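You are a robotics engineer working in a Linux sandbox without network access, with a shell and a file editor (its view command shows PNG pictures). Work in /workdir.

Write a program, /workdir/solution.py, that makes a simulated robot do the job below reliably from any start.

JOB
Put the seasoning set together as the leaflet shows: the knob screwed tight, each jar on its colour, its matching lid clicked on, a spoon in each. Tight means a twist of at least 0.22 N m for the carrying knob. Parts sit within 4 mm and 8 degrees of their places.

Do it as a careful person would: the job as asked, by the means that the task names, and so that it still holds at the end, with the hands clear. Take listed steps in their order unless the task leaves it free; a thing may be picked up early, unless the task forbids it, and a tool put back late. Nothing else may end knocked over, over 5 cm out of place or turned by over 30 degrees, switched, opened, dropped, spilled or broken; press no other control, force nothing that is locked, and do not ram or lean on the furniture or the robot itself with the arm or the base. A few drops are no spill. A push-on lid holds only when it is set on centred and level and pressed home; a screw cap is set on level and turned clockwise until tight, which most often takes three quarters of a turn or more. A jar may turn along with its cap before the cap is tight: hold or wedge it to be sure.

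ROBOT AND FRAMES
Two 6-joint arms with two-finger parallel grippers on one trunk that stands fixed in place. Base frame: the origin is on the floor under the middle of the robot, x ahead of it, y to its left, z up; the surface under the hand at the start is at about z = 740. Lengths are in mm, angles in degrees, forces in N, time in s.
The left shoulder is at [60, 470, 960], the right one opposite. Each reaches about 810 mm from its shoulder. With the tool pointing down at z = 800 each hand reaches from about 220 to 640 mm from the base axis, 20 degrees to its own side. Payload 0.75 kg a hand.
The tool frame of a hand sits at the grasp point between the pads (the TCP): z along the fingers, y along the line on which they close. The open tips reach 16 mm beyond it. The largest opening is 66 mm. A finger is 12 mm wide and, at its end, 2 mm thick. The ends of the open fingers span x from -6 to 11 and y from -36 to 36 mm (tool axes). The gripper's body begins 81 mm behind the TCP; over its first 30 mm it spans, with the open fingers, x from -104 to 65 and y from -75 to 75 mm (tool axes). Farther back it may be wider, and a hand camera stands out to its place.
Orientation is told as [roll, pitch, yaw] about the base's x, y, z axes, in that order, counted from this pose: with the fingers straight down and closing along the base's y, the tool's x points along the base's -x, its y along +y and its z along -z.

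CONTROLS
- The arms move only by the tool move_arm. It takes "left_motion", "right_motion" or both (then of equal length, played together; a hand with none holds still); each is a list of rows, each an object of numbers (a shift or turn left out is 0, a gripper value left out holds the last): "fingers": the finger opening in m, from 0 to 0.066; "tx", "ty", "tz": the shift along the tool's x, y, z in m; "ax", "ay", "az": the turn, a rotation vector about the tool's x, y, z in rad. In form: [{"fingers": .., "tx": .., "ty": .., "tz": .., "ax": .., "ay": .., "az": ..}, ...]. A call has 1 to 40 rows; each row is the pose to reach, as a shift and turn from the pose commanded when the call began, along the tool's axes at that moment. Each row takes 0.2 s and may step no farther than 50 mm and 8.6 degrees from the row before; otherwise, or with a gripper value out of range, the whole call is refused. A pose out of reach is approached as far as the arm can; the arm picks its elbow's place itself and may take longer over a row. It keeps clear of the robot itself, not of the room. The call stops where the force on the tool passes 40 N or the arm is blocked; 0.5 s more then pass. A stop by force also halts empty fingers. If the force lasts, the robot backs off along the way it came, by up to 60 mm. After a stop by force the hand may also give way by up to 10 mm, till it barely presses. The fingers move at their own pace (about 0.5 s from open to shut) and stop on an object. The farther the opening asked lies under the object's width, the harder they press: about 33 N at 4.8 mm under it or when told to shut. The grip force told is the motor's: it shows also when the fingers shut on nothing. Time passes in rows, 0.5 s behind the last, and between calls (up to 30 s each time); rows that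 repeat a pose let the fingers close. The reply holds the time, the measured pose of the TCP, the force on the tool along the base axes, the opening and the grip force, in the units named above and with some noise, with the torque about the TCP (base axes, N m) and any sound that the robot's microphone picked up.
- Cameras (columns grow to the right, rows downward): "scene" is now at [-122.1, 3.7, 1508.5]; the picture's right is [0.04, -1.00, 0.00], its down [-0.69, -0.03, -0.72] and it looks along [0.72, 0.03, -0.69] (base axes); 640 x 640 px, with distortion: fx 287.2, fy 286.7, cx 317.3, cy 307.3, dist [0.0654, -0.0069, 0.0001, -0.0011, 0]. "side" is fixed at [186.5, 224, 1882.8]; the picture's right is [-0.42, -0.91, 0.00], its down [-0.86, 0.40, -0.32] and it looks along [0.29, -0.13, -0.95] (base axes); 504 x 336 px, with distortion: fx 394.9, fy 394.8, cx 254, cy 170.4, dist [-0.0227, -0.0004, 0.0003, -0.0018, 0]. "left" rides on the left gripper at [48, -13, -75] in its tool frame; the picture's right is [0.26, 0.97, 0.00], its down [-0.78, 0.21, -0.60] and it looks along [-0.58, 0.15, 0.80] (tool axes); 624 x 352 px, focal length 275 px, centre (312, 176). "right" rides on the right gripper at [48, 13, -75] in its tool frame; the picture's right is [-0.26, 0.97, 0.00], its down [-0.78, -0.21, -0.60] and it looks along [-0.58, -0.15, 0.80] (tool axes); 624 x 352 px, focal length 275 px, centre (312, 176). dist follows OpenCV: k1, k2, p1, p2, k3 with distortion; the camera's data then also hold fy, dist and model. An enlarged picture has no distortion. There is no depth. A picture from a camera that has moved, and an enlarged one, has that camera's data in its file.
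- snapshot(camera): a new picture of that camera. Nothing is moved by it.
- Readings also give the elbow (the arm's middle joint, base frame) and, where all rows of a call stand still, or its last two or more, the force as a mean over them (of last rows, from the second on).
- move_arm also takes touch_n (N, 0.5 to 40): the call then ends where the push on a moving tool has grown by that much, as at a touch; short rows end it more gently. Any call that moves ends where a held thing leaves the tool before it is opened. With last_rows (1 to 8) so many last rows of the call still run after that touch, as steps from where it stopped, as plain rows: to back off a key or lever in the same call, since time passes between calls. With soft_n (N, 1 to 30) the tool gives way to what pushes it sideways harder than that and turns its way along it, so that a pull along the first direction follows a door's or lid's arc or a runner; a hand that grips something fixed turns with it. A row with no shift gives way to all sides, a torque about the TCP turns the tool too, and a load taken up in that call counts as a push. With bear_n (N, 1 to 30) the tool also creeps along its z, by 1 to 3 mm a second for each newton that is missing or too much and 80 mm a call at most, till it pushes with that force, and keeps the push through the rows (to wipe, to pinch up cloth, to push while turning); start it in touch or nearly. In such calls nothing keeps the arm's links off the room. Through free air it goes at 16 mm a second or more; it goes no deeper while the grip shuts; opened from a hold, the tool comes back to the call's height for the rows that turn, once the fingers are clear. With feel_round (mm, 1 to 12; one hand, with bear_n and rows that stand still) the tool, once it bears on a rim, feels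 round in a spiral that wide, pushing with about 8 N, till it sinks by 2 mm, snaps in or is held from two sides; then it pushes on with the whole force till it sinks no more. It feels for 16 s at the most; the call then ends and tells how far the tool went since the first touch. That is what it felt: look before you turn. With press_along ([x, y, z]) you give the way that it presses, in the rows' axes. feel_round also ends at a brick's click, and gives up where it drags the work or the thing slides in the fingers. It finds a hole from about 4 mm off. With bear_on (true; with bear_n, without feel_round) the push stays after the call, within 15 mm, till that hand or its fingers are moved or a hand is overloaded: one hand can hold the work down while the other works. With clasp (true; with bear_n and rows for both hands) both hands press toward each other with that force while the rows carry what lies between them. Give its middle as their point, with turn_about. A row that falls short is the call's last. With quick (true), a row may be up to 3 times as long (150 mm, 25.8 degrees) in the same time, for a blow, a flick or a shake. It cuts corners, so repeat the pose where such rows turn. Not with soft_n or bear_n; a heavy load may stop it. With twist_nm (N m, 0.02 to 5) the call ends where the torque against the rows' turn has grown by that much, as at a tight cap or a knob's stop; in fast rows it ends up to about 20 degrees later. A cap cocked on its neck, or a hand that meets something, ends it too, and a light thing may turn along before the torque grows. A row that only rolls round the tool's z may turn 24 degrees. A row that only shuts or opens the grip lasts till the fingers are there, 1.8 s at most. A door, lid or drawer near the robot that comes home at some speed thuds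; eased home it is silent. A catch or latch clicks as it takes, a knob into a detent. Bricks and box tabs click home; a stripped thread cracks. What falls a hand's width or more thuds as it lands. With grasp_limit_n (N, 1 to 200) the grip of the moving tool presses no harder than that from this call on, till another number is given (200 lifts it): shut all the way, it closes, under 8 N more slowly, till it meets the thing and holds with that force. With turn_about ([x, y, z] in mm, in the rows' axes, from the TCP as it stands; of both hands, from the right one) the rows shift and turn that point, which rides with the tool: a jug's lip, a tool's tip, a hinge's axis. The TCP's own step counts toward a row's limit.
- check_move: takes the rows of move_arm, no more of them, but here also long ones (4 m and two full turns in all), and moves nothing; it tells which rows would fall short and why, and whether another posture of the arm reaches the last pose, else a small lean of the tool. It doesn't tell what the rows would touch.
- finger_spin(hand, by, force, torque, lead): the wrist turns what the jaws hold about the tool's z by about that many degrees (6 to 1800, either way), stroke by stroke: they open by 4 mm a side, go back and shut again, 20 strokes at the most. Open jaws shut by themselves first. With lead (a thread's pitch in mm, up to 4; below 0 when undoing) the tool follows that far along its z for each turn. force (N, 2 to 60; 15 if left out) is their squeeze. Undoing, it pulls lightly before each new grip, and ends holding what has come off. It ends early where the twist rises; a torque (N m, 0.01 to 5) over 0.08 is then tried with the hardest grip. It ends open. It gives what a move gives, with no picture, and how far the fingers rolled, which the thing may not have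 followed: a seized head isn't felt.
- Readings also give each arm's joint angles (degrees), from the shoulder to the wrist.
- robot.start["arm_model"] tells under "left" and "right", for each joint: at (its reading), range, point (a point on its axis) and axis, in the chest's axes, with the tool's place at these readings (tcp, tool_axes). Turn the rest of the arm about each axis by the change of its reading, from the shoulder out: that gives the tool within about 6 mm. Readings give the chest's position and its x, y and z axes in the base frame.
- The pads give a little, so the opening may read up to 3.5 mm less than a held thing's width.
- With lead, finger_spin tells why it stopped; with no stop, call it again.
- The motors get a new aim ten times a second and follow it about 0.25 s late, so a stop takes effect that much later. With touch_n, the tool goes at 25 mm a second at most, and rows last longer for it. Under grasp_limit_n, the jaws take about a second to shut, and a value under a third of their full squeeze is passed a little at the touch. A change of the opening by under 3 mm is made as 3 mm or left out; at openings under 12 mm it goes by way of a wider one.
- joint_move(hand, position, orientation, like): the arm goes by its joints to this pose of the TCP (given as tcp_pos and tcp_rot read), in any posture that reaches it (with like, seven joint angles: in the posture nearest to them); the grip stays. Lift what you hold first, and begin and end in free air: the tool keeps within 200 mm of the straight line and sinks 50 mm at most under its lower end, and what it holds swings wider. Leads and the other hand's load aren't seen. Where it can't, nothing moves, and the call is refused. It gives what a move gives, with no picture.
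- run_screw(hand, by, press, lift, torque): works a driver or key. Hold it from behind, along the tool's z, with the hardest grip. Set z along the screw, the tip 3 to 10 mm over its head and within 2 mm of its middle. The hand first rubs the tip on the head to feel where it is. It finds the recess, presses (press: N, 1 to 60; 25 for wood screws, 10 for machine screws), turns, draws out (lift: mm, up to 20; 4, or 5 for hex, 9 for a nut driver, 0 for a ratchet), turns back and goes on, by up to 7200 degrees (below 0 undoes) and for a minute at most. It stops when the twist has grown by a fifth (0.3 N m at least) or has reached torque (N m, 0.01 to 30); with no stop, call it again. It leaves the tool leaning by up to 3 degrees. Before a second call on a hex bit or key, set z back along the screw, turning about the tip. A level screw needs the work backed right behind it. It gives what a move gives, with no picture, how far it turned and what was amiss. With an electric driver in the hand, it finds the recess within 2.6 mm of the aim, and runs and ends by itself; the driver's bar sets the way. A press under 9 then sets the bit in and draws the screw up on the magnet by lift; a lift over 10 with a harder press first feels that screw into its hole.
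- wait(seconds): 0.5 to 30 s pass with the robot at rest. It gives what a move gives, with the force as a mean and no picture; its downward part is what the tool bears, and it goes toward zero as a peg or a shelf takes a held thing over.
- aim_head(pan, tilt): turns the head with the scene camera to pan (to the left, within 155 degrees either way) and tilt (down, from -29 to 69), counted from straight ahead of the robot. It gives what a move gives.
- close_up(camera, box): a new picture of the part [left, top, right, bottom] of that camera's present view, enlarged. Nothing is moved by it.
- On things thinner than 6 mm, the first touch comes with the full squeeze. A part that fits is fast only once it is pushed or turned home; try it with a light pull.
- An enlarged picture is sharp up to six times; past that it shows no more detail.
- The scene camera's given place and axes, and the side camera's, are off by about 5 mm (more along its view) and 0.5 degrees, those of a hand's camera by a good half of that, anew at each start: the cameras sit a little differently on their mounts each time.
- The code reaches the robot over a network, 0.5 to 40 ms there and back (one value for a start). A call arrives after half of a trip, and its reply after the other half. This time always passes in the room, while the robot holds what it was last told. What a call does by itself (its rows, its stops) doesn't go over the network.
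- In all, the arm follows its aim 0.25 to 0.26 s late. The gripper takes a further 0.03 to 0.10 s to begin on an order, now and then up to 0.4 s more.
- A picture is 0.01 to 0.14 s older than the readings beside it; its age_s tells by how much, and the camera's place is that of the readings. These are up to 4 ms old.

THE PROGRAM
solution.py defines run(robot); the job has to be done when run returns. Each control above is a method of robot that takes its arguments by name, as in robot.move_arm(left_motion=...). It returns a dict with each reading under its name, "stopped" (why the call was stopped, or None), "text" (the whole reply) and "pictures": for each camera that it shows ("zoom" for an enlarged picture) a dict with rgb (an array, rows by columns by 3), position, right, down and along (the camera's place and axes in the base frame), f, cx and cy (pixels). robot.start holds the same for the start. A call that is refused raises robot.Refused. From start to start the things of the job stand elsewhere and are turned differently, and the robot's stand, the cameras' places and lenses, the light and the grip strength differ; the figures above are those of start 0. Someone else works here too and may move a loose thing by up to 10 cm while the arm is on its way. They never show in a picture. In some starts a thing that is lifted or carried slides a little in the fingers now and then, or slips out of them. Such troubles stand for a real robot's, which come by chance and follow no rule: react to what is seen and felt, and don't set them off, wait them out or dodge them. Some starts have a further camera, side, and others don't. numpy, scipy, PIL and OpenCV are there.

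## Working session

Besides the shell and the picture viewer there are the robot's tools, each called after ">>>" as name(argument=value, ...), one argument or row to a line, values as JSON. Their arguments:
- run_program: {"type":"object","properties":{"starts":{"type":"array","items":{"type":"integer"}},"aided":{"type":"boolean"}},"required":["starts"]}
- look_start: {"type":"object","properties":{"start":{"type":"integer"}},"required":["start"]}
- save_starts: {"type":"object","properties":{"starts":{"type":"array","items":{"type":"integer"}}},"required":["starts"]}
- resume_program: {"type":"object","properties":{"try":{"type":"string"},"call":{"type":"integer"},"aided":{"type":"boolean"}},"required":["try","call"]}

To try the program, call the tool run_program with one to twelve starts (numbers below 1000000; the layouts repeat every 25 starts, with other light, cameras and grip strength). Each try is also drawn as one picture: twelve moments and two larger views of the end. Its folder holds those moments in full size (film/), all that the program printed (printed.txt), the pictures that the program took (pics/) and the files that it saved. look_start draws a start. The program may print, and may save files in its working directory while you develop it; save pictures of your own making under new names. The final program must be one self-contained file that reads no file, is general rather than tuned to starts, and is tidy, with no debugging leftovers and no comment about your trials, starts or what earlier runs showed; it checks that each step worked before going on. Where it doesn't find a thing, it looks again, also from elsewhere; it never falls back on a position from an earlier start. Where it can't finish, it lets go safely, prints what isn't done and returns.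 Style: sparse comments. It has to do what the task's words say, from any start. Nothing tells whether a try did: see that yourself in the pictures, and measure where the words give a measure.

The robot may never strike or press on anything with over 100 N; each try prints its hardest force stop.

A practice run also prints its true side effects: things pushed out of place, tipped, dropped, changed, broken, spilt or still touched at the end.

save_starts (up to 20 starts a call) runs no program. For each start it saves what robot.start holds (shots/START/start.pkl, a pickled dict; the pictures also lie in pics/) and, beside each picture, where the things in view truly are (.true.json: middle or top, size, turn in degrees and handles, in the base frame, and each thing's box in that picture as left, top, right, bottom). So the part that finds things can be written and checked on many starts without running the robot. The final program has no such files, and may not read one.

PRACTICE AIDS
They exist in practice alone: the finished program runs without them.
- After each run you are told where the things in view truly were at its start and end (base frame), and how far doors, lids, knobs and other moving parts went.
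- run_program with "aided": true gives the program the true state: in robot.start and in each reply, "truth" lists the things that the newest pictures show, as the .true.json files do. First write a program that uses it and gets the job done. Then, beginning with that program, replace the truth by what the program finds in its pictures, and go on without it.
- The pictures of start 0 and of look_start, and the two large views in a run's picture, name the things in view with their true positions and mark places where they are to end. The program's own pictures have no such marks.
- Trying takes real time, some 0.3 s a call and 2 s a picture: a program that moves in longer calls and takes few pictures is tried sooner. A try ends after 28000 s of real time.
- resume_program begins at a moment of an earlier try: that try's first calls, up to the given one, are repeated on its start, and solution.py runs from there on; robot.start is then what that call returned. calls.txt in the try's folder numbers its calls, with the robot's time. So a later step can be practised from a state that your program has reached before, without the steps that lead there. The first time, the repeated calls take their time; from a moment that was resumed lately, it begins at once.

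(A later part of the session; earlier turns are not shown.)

View /tmp/ends2.png

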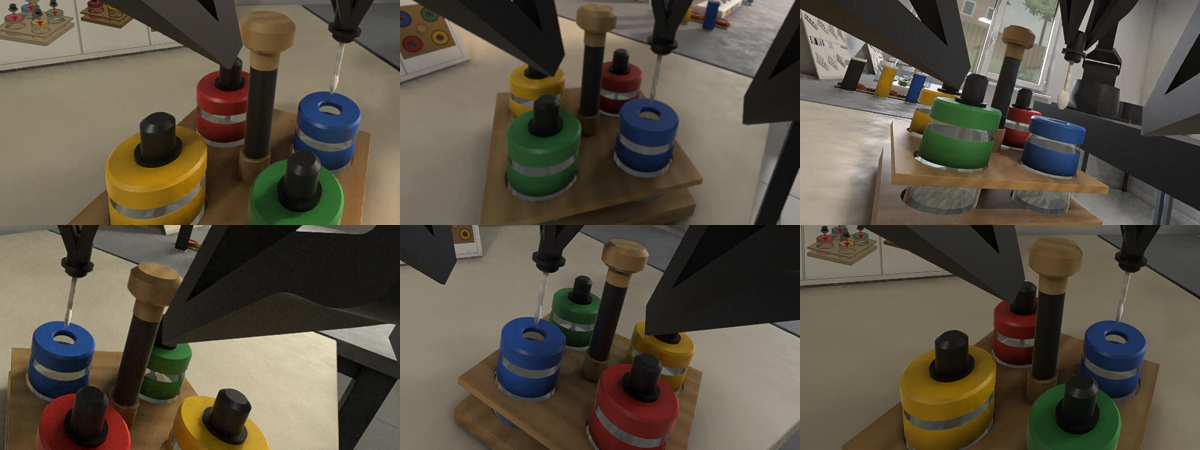

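View /workdir/runs/070_start162/film.png

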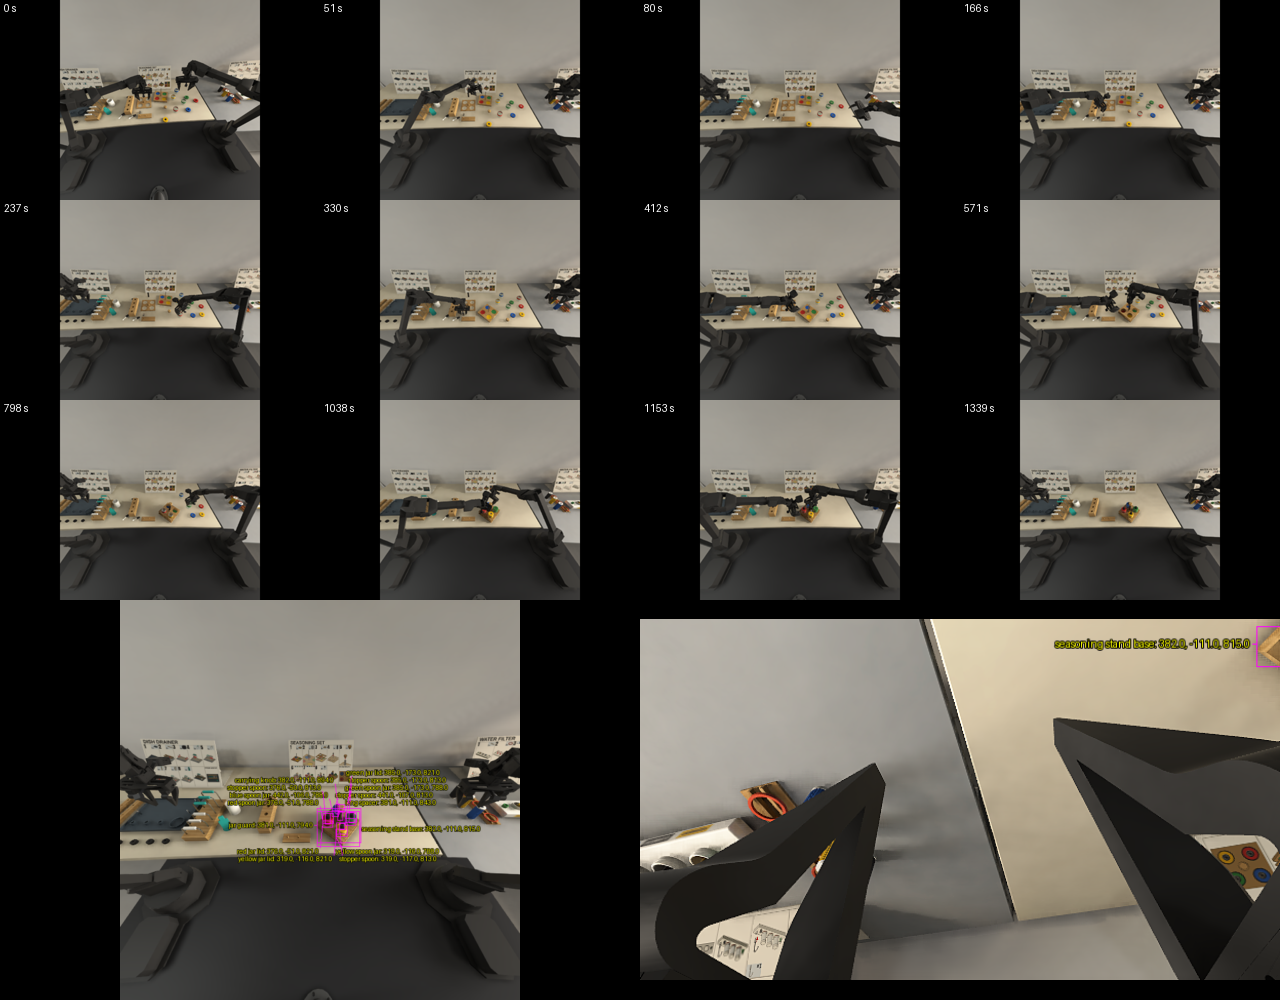

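>>> run_program(
  starts=[175,176,178,179,181,182,184],
)

```text
start 175: the program ran to its end; ended at 1291 s after 821 calls; force stops 0; side effects: none; picture: runs/071_start175/film.png
truly, at the start (base frame, mm): seasoning stand base middle [511.0, -15.0, 815.0], turned -89.0 degrees; short spacer middle [308.0, -146.0, 751.0], turned -127.0 degrees; jar guard middle [517.0, 187.0, 754.0], turned -4.0 degrees; long spacer middle [343.0, -76.0, 775.0], turned 94.0 degrees; red spoon jar middle [432.0, -365.0, 775.0], turned 132.0 degrees; stopper spoon middle [563.0, 540.0, 755.0], turned -12.0 degrees; yellow spoon jar middle [343.0, 2.0, 775.0], turned 177.0 degrees; stopper spoon middle [420.0, 459.0, 756.0], turned 104.0 degrees; green spoon jar middle [683.0, -83.0, 775.0], turned -24.0 degrees; stopper spoon middle [633.0, 348.0, 756.0], turned -24.0 degrees; blue spoon jar middle [622.0, -203.0, 775.0], turned -167.0 degrees; stopper spoon middle [675.0, 294.0, 755.0], turned -111.0 degrees; carrying knob middle [375.0, 78.0, 756.0], turned -19.0 degrees; red jar lid middle [525.0, -178.0, 747.0], turned 104.0 degrees; yellow jar lid middle [331.0, -388.0, 747.0], turned -106.0 degrees; green jar lid middle [637.0, -342.0, 747.0], turned 119.0 degrees
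truly, at the end (base frame, mm): seasoning stand base middle [396.0, -108.0, 815.0], turned -88.0 degrees; short spacer middle [396.0, -108.0, 769.0], turned -133.0 degrees; jar guard middle [396.0, -108.0, 794.0], turned -88.0 degrees; long spacer middle [396.0, -108.0, 843.0], turned 145.0 degrees; red spoon jar middle [352.0, -68.0, 788.0], turned 104.0 degrees; stopper spoon middle [355.0, -151.0, 813.0], turned -43.0 degrees; yellow spoon jar middle [356.0, -152.0, 788.0], turned 171.0 degrees; stopper spoon middle [352.0, -67.0, 813.0], turned 7.0 degrees; green spoon jar middle [441.0, -149.0, 788.0], turned -44.0 degrees; stopper spoon middle [442.0, -149.0, 813.0], turned -89.0 degrees; blue spoon jar middle [437.0, -63.0, 788.0], turned 67.0 degrees; stopper spoon middle [438.0, -63.0, 813.0], turned -26.0 degrees; carrying knob middle [396.0, -108.0, 894.0], turned -49.0 degrees; red jar lid middle [352.0, -68.0, 821.0], turned -80.0 degrees; yellow jar lid middle [356.0, -152.0, 821.0], turned -73.0 degrees; green jar lid middle [441.0, -149.0, 821.0], turned -164.0 degrees
The set is assembled.

start 176: the program ran to its end; ended at 1297 s after 814 calls; force stops 0; side effects: none; picture: runs/071_start176/film.png
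truly, at the start (base frame, mm): seasoning stand base middle [535.0, -48.0, 815.0], turned 21.0 degrees; short spacer middle [395.0, 107.0, 751.0], turned 85.0 degrees; jar guard middle [535.0, 181.0, 754.0], turned 86.0 degrees; long spacer middle [652.0, 329.0, 775.0], turned 82.0 degrees; red spoon jar middle [587.0, -206.0, 775.0], turned -98.0 degrees; stopper spoon middle [366.0, 26.0, 755.0], turned -153.0 degrees; yellow spoon jar middle [334.0, -173.0, 775.0], turned -168.0 degrees; stopper spoon middle [368.0, 199.0, 756.0], turned -20.0 degrees; green spoon jar middle [443.0, -207.0, 775.0], turned 65.0 degrees; stopper spoon middle [518.0, 380.0, 756.0], turned 23.0 degrees; blue spoon jar middle [351.0, -62.0, 775.0], turned 97.0 degrees; stopper spoon middle [413.0, 238.0, 755.0], turned -168.0 degrees; carrying knob middle [300.0, 5.0, 756.0], turned 178.0 degrees; red jar lid middle [382.0, -333.0, 747.0], turned 36.0 degrees; yellow jar lid middle [289.0, -450.0, 747.0], turned 9.0 degrees; green jar lid middle [427.0, -417.0, 747.0], turned 97.0 degrees
truly, at the end (base frame, mm): seasoning stand base middle [385.0, -111.0, 815.0], turned 46.0 degrees; short spacer middle [384.0, -112.0, 769.0], turned 71.0 degrees; jar guard middle [384.0, -112.0, 794.0], turned 136.0 degrees; long spacer middle [384.0, -111.0, 843.0], turned 23.0 degrees; red spoon jar middle [386.0, -171.0, 788.0], turned -80.0 degrees; stopper spoon middle [386.0, -172.0, 813.0], turned -42.0 degrees; yellow spoon jar middle [445.0, -110.0, 788.0], turned -70.0 degrees; stopper spoon middle [445.0, -109.0, 813.0], turned -54.0 degrees; green spoon jar middle [383.0, -50.0, 788.0], turned -17.0 degrees; stopper spoon middle [383.0, -49.0, 813.0], turned -7.0 degrees; blue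 spoon jar middle [324.0, -112.0, 788.0], turned 84.0 degrees; stopper spoon middle [324.0, -112.0, 813.0], turned -82.0 degrees; carrying knob middle [385.0, -111.0, 894.0], turned 69.0 degrees; red jar lid middle [386.0, -171.0, 821.0], turned -73.0 degrees; yellow jar lid middle [445.0, -110.0, 821.0], turned -37.0 degrees; green jar lid middle [383.0, -50.0, 821.0], turned -127.0 degrees
Trouble with red lid: the red lid does not snap on.
The set is assembled.

start 178: the program ran to its end; ended at 1312 s after 805 calls; force stops 0; side effects: none; picture: runs/071_start178/film.png
truly, at the start (base frame, mm): seasoning stand base middle [470.0, 38.0, 815.0], turned -84.0 degrees; short spacer middle [347.0, 465.0, 751.0], turned -56.0 degrees; jar guard middle [462.0, 276.0, 754.0], turned -85.0 degrees; long spacer middle [282.0, 194.0, 783.0], turned 16.0 degrees; red spoon jar middle [429.0, -166.0, 775.0], turned -153.0 degrees; stopper spoon middle [341.0, 272.0, 755.0], turned 120.0 degrees; yellow spoon jar middle [665.0, -281.0, 775.0], turned 39.0 degrees; stopper spoon middle [441.0, 496.0, 756.0], turned -122.0 degrees; green spoon jar middle [288.0, -230.0, 775.0], turned 127.0 degrees; stopper spoon middle [293.0, 383.0, 755.0], turned 0.0 degrees; blue spoon jar middle [624.0, -34.0, 775.0], turned 109.0 degrees; stopper spoon middle [616.0, 262.0, 755.0], turned 165.0 degrees; carrying knob middle [626.0, 136.0, 756.0], turned 15.0 degrees; red jar lid middle [602.0, -122.0, 747.0], turned -65.0 degrees; yellow jar lid middle [332.0, -327.0, 747.0], turned -48.0 degrees; green jar lid middle [307.0, 125.0, 747.0], turned -1.0 degrees
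truly, at the end (base frame, mm): seasoning stand base middle [384.0, -99.0, 815.0], turned -42.0 degrees; short spacer middle [384.0, -99.0, 769.0], turned 115.0 degrees; jar guard middle [385.0, -98.0, 794.0], turned 137.0 degrees; long spacer middle [385.0, -99.0, 843.0], turned -117.0 degrees; red spoon jar middle [324.0, -100.0, 788.0], turned -173.0 degrees; stopper spoon middle [388.0, -161.0, 813.0], turned 51.0 degrees; yellow spoon jar middle [387.0, -160.0, 788.0], turned 71.0 degrees; stopper spoon middle [447.0, -96.0, 813.0], turned -68.0 degrees; green spoon jar middle [446.0, -95.0, 788.0], turned -139.0 degrees; stopper spoon middle [324.0, -101.0, 813.0], turned -40.0 degrees; blue spoon jar middle [383.0, -38.0, 788.0], turned 96.0 degrees; stopper spoon middle [383.0, -37.0, 813.0], turned -17.0 degrees; carrying knob middle [384.0, -99.0, 894.0], turned -99.0 degrees; red jar lid middle [324.0, -100.0, 821.0], turned -175.0 degrees; yellow jar lid middle [387.0, -160.0, 821.0], turned -122.0 degrees; green jar lid middle [446.0, -95.0, 821.0], turned 61.0 degrees
The set is assembled.

start 179: the program ran to its end; ended at 1264 s after 820 calls; force stops 1, the hardest at 47 N; side effects: none; picture: runs/071_start179/film.png
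truly, at the start (base frame, mm): seasoning stand base middle [480.0, -90.0, 815.0], turned -90.0 degrees; short spacer middle [460.0, 190.0, 751.0], turned 69.0 degrees; jar guard middle [595.0, 115.0, 754.0], turned 165.0 degrees; long spacer middle [337.0, -138.0, 775.0], turned -130.0 degrees; red spoon jar middle [653.0, -273.0, 775.0], turned -83.0 degrees; stopper spoon middle [372.0, 110.0, 755.0], turned 37.0 degrees; yellow spoon jar middle [607.0, -446.0, 775.0], turned -14.0 degrees; stopper spoon middle [432.0, 37.0, 755.0], turned -151.0 degrees; green spoon jar middle [382.0, -500.0, 775.0], turned 92.0 degrees; stopper spoon middle [421.0, 121.0, 756.0], turned -168.0 degrees; blue spoon jar middle [543.0, -268.0, 775.0], turned -23.0 degrees; stopper spoon middle [395.0, 358.0, 755.0], turned -154.0 degrees; carrying knob middle [311.0, 0.0, 756.0], turned -66.0 degrees; red jar lid middle [363.0, -263.0, 747.0], turned 134.0 degrees; yellow jar lid middle [368.0, -375.0, 747.0], turned -135.0 degrees; green jar lid middle [634.0, -145.0, 747.0], turned -116.0 degrees
truly, at the end (base frame, mm): seasoning stand base middle [386.0, -125.0, 815.0], turned -46.0 degrees; short spacer middle [386.0, -124.0, 769.0], turned 19.0 degrees; jar guard middle [386.0, -124.0, 794.0], turned 132.0 degrees; long spacer middle [386.0, -124.0, 843.0], turned -138.0 degrees; red spoon jar middle [326.0, -122.0, 788.0], turned -65.0 degrees; stopper spoon middle [384.0, -185.0, 813.0], turned 70.0 degrees; yellow spoon jar middle [384.0, -185.0, 788.0], turned 46.0 degrees; stopper spoon middle [388.0, -64.0, 813.0], turned -38.0 degrees; green spoon jar middle [448.0, -126.0, 788.0], turned -111.0 degrees; stopper spoon middle [448.0, -126.0, 813.0], turned -81.0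 degrees; blue spoon jar middle [388.0, -64.0, 788.0], turned -106.0 degrees; stopper spoon middle [326.0, -122.0, 813.0], turned -95.0 degrees; carrying knob middle [386.0, -125.0, 894.0], turned -157.0 degrees; red jar lid middle [326.0, -122.0, 821.0], turned -70.0 degrees; yellow jar lid middle [384.0, -185.0, 821.0], turned -99.0 degrees; green jar lid middle [448.0, -126.0, 821.0], turned -12.0 degrees
Trouble with short spacer: the short spacer or the stand does not look as it should.
Trouble with short spacer: the right arm did not get through: stopped in row 8 (right hand): the force on the tool passed its limit at 47 N (the readings are from after the stop); the commanded pose is now the measured one.
The set is assembled.

start 181: the program ran to its end; ended at 1313 s after 820 calls; force stops 0; side effects: none; picture: runs/071_start181/film.png
truly, at the start (base frame, mm): seasoning stand base middle [386.0, 18.0, 815.0], turned -99.0 degrees; short spacer middle [302.0, 465.0, 751.0], turned -164.0 degrees; jar guard middle [434.0, 223.0, 754.0], turned -92.0 degrees; long spacer middle [262.0, -26.0, 775.0], turned -119.0 degrees; red spoon jar middle [563.0, -56.0, 775.0], turned -53.0 degrees; stopper spoon middle [619.0, 374.0, 756.0], turned 32.0 degrees; yellow spoon jar middle [359.0, -125.0, 775.0], turned -168.0 degrees; stopper spoon middle [400.0, 481.0, 755.0], turned -115.0 degrees; green spoon jar middle [210.0, -210.0, 775.0], turned -173.0 degrees; stopper spoon middle [578.0, 267.0, 756.0], turned -161.0 degrees; blue spoon jar middle [422.0, -259.0, 775.0], turned -114.0 degrees; stopper spoon middle [489.0, 465.0, 756.0], turned 81.0 degrees; carrying knob middle [510.0, -130.0, 756.0], turned 150.0 degrees; red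 jar lid middle [307.0, -264.0, 747.0], turned -65.0 degrees; yellow jar lid middle [393.0, -354.0, 747.0], turned -2.0 degrees; green jar lid middle [294.0, -384.0, 747.0], turned -95.0 degrees
truly, at the end (base frame, mm): seasoning stand base middle [361.0, -105.0, 815.0], turned -132.0 degrees; jar guard middle [361.0, -105.0, 794.0], turned 137.0 degrees; long spacer middle [361.0, -105.0, 843.0], turned -132.0 degrees; red spoon jar middle [358.0, -44.0, 788.0], turned -110.0 degrees; stopper spoon middle [365.0, -164.0, 813.0], turned 60.0 degrees; yellow spoon jar middle [300.0, -107.0, 788.0], turned -180.0 degrees; stopper spoon middle [358.0, -44.0, 813.0], turned -38.0 degrees; green spoon jar middle [365.0, -164.0, 788.0], turned 56.0 degrees; stopper spoon middle [421.0, -101.0, 813.0], turned -57.0 degrees; blue spoon jar middle [421.0, -101.0, 788.0], turned 17.0 degrees; stopper spoon middle [300.0, -106.0, 813.0], turned 7.0 degrees; carrying knob middle [361.0, -105.0, 894.0], turned 68.0 degrees; red jar lid middle [358.0, -44.0, 821.0], turned -152.0 degrees; yellow jar lid middle [300.0, -107.0, 821.0], turned 0.0 degrees; green jar lid middle [365.0, -164.0, 821.0], turned -137.0 degrees; blue jar lid middle [421.0, -101.0, 821.0], turned -28.0 degrees
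Trouble with short spacer: the right arm did not get through: stopped in row 12 (right hand): the held thing left the tool; the commanded pose is now the measured one.
Trouble with green lid: the green lid does not snap on.
The set is assembled.

start 182: the program ran to its end; ended at 1217 s after 758 calls; force stops 0; side effects: none; picture: runs/071_start182/film.png
truly, at the start (base frame, mm): seasoning stand base middle [541.0, -167.0, 815.0], turned 179.0 degrees; short spacer middle [417.0, 76.0, 751.0], turned -129.0 degrees; jar guard middle [537.0, 108.0, 754.0], turned -90.0 degrees; long spacer middle [293.0, 235.0, 775.0], turned 143.0 degrees; red spoon jar middle [437.0, -425.0, 775.0], turned 81.0 degrees; stopper spoon middle [294.0, 154.0, 755.0], turned -158.0 degrees; yellow spoon jar middle [339.0, -345.0, 775.0], turned 81.0 degrees; stopper spoon middle [352.0, 260.0, 755.0], turned 150.0 degrees; green spoon jar middle [548.0, -344.0, 775.0], turned -166.0 degrees; stopper spoon middle [392.0, 369.0, 756.0], turned -20.0 degrees; blue spoon jar middle [679.0, -149.0, 775.0], turned 116.0 degrees; stopper spoon middle [680.0, 160.0, 755.0], turned 26.0 degrees; carrying knob middle [392.0, -96.0, 756.0], turned 154.0 degrees; red jar lid middle [399.0, -223.0, 747.0], turned -47.0 degrees; yellow jar lid middle [425.0, -318.0, 747.0], turned -41.0 degrees; green jar lid middle [657.0, -329.0, 747.0], turned -171.0 degrees
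truly, at the end (base frame, mm): seasoning stand base middle [389.0, -101.0, 815.0], turned -178.0 degrees; short spacer middle [390.0, -102.0, 769.0], turned -134.0 degrees; jar guard middle [389.0, -101.0, 794.0], turned -178.0 degrees; long spacer middle [390.0, -101.0, 843.0], turned 7.0 degrees; red spoon jar middle [431.0, -56.0, 788.0], turned -89.0 degrees; stopper spoon middle [348.0, -144.0, 813.0], turned -61.0 degrees; yellow spoon jar middle [345.0, -61.0, 788.0], turned 38.0 degrees; stopper spoon middle [345.0, -62.0, 813.0], turned 30.0 degrees; green spoon jar middle [348.0, -144.0, 788.0], turned -134.0 degrees; stopper spoon middle [431.0, -56.0, 813.0], turned 127.0 degrees; blue spoon jar middle [433.0, -142.0, 788.0], turned 102.0 degrees; stopper spoon middle [434.0, -142.0, 813.0], turned -26.0 degrees; carrying knob middle [389.0, -101.0, 894.0], turned 123.0 degrees; red jar lid middle [431.0, -56.0, 821.0], turned 164.0 degrees; yellow jar lid middle [345.0, -61.0, 821.0], turned 65.0 degrees; green jar lid middle [348.0, -144.0, 821.0], turned -139.0 degrees
The set is assembled.

start 184: the program ran to its end; ended at 1280 s after 661 calls; force stops 0; side effects: cruet short on the floor; picture: runs/071_start184/film.png
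truly, at the start (base frame, mm): seasoning stand base middle [629.0, -101.0, 815.0], turned 100.0 degrees; short spacer middle [714.0, 218.0, 751.0], turned 146.0 degrees; jar guard middle [490.0, 129.0, 754.0], turned -179.0 degrees; long spacer middle [492.0, -26.0, 775.0], turned 62.0 degrees; red spoon jar middle [589.0, -426.0, 775.0], turned -19.0 degrees; stopper spoon middle [352.0, 357.0, 755.0], turned -155.0 degrees; yellow spoon jar middle [403.0, -72.0, 775.0], turned 20.0 degrees; green spoon jar middle [568.0, -312.0, 775.0], turned 104.0 degrees; stopper spoon middle [297.0, 151.0, 755.0], turned 21.0 degrees; blue spoon jar middle [418.0, -187.0, 775.0], turned -91.0 degrees; stopper spoon middle [730.0, 367.0, 755.0], turned 141.0 degrees; carrying knob middle [352.0, 269.0, 756.0], turned -29.0 degrees; red jar lid middle [398.0, -455.0, 747.0], turned -102.0 degrees; yellow jar lid middle [498.0, -474.0, 747.0], turned 53.0 degrees; green jar lid middle [335.0, -194.0, 747.0], turned -85.0 degrees; blue jar lid middle [432.0, -338.0, 747.0], turned 19.0 degrees
truly, at the end (base frame, mm): seasoning stand base middle [396.0, -105.0, 815.0], turned -167.0 degrees; short spacer middle [239.0, -68.0, 8.0], turned 168.0 degrees; jar guard middle [490.0, 129.0, 754.0], turned -179.0 degrees; long spacer middle [441.0, -262.0, 775.0], turned 49.0 degrees; red spoon jar middle [589.0, -426.0, 775.0], turned -19.0 degrees; stopper spoon middle [352.0, 357.0, 755.0], turned -155.0 degrees; yellow spoon jar middle [353.0, -382.0, 775.0], turned -9.0 degrees; green spoon jar middle [568.0, -312.0, 775.0], turned 104.0 degrees; stopper spoon middle [297.0, 151.0, 755.0], turned 21.0 degrees; blue spoon jar middle [514.0, -380.0, 775.0], turned -120.0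 degrees; stopper spoon middle [730.0, 367.0, 755.0], turned 141.0 degrees; carrying knob middle [352.0, 269.0, 756.0], turned -29.0 degrees; red jar lid middle [398.0, -455.0, 747.0], turned -102.0 degrees; yellow jar lid middle [498.0, -474.0, 747.0], turned 53.0 degrees; green jar lid middle [352.0, -287.0, 747.0], turned -84.0 degrees; blue jar lid middle [432.0, -338.0, 747.0], turned 19.0 degrees
Trouble with short spacer: the right arm did not get through: stopped in row 9 (right hand): the held thing left the tool; the commanded pose is now the measured one.
Trouble with short spacer: the short spacer is not where it seemed to be.
Trouble with short spacer: the short spacer is not where it seemed to be.
Trouble with short spacer: the short spacer is not where it seemed to be.
Trouble with short spacer: the short spacer is not where it seemed to be.
Trouble with short spacer: the short spacer is not where it seemed to be.
Trouble with short spacer: the short spacer is not where it seemed to be.
Trouble with short spacer: the short spacer is not where it seemed to be.
Trouble with short spacer: the short spacer is not where it seemed to be.
Trouble with short spacer: the short spacer is not where it seemed to be.
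Not done: short spacer, guard, long spacer, knob, red jar, yellow jar, green jar, blue jar, red lid, yellow lid, green lid, blue lid, spoon in the red jar, spoon in the yellow jar, spoon in the green jar, spoon in the blue jar.
```

```bash
cd /workdir; ls runs/071_start184/film; ls runs/071_start184/pics | grep png | tr '\n' ' ' | cut -c1-3000; grep -n -v -E "s (move_arm|joint_move|snapshot|close_up|aim_head|wait)$" runs/071_start184/calls.txt | head; grep -n -v -E "s (move_arm|joint_move|snapshot|close_up|aim_head|wait)$" runs/071_start179/calls.txt | head
```

```text
00_0s.png
01_51s.png
02_83s.png
03_155s.png
04_221s.png
05_320s.png
06_400s.png
07_562s.png
08_781s.png
09_1021s.png
10_1139s.png
11_1280s.png
000_left.png 000_right.png 000_scene.png 000_side.png 007_scene.png 008_zoom.png 009_zoom.png 010_zoom.png 011_zoom.png 012_zoom.png 013_zoom.png 014_zoom.png 015_zoom.png 016_zoom.png 018_zoom.png 020_left.png 023_left.png 025_left.png 028_left.png 030_left.png 033_left.png 035_left.png 040_right.png 043_right.png 045_right.png 048_right.png 051_right.png 053_right.png 056_right.png 059_zoom.png 060_zoom.png 061_zoom.png 062_zoom.png 063_zoom.png 064_zoom.png 065_zoom.png 066_zoom.png 067_zoom.png 069_zoom.png 070_zoom.png 071_zoom.png 072_zoom.png 073_zoom.png 074_zoom.png 075_zoom.png 078_right.png 082_left.png 086_right.png 090_left.png 092_left.png 095_left.png 097_left.png 101_right.png 103_right.png 108_right.png 111_right.png 117_right.png 120_right.png 125_right.png 127_right.png 134_right.png 136_right.png 142_right.png 144_right.png 151_right.png 153_right.png 158_right.png 160_right.png 167_right.png 170_right.png 175_right.png 179_right.png 185_zoom.png 186_zoom.png 187_zoom.png 188_zoom.png 189_zoom.png 190_zoom.png 191_zoom.png 192_zoom.png 195_left.png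 197_left.png 202_left.png 206_left.png 215_right.png 217_right.png 222_right.png 227_right.png 230_right.png 232_zoom.png 233_zoom.png 234_zoom.png 235_zoom.png 236_zoom.png 237_zoom.png 238_zoom.png 239_zoom.png 240_zoom.png 241_zoom.png 242_zoom.png 243_zoom.png 244_zoom.png 245_zoom.png 246_zoom.png 247_zoom.png 249_right.png 253_left.png 256_right.png 260_left.png 262_zoom.png 264_zoom.png 267_right.png 270_right.png 272_zoom.png 273_zoom.png 274_zoom.png 275_zoom.png 276_zoom.png 277_zoom.png 278_zoom.png 279_zoom.png 280_zoom.png 281_zoom.png 282_zoom.png 283_zoom.png 284_zoom.png 285_zoom.png 286_zoom.png 287_zoom.png 289_left.png 293_right.png 295_right.png 297_right.png 299_right.png 301_right.png 304_right.png 307_left.png 309_left.png 311_left.png 314_right.png 317_right.png 319_right.png 321_right.png 323_zoom.png 325_zoom.png 328_right.png 331_right.png 334_zoom.png 335_zoom.png 336_zoom.png 337_zoom.png 338_zoom.png 339_zoom.png 340_zoom.png 341_zoom.png 343_zoom.png 345_zoom.png 350_right.png 352_right.png 355_zoom.png 356_zoom.png 357_zoom.png 358_zoom.png 359_zoom.png 360_zoom.png 361_zoom.png 362_zoom.png 363_zoom.png 364_zoom.png 365_zoom.png 366_zoom.png 367_zoom.png 368_zoom.png 369_zoom.png 370_zoom.png 372_left.png 375_left.png 377_left.png 379_left.png 382_right.png 384_right.png 386_right.png 388_right.png 392_left.png 394_left.png 397_right.png 400_left.png 402_left.png 404_left.png 408_zoom.png 410_zoom.png 412_right.png 414_right.png 416_zoom.png 417_zoom.png 418_zoom.png 419_zoom.png 420_zoom.png 421_zoom.png 422_zoom.png 423_zoom.png 424_zoom.png 425_zoom.png 426_zoom.png 427_zoom.png 428_zoom.png 429_zoom.png 430_zoom.png 431_zoom.png 433_right.png 436_right.png 439_left.png 442_right.png 445_left.png 448_right.png 450_right.png 454_left.png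 456_left.png 459_right.png 462_left.png 465_right.png 469_left.png 471_left.png 473_zoom.png 475_zoom.png 478_ri
```

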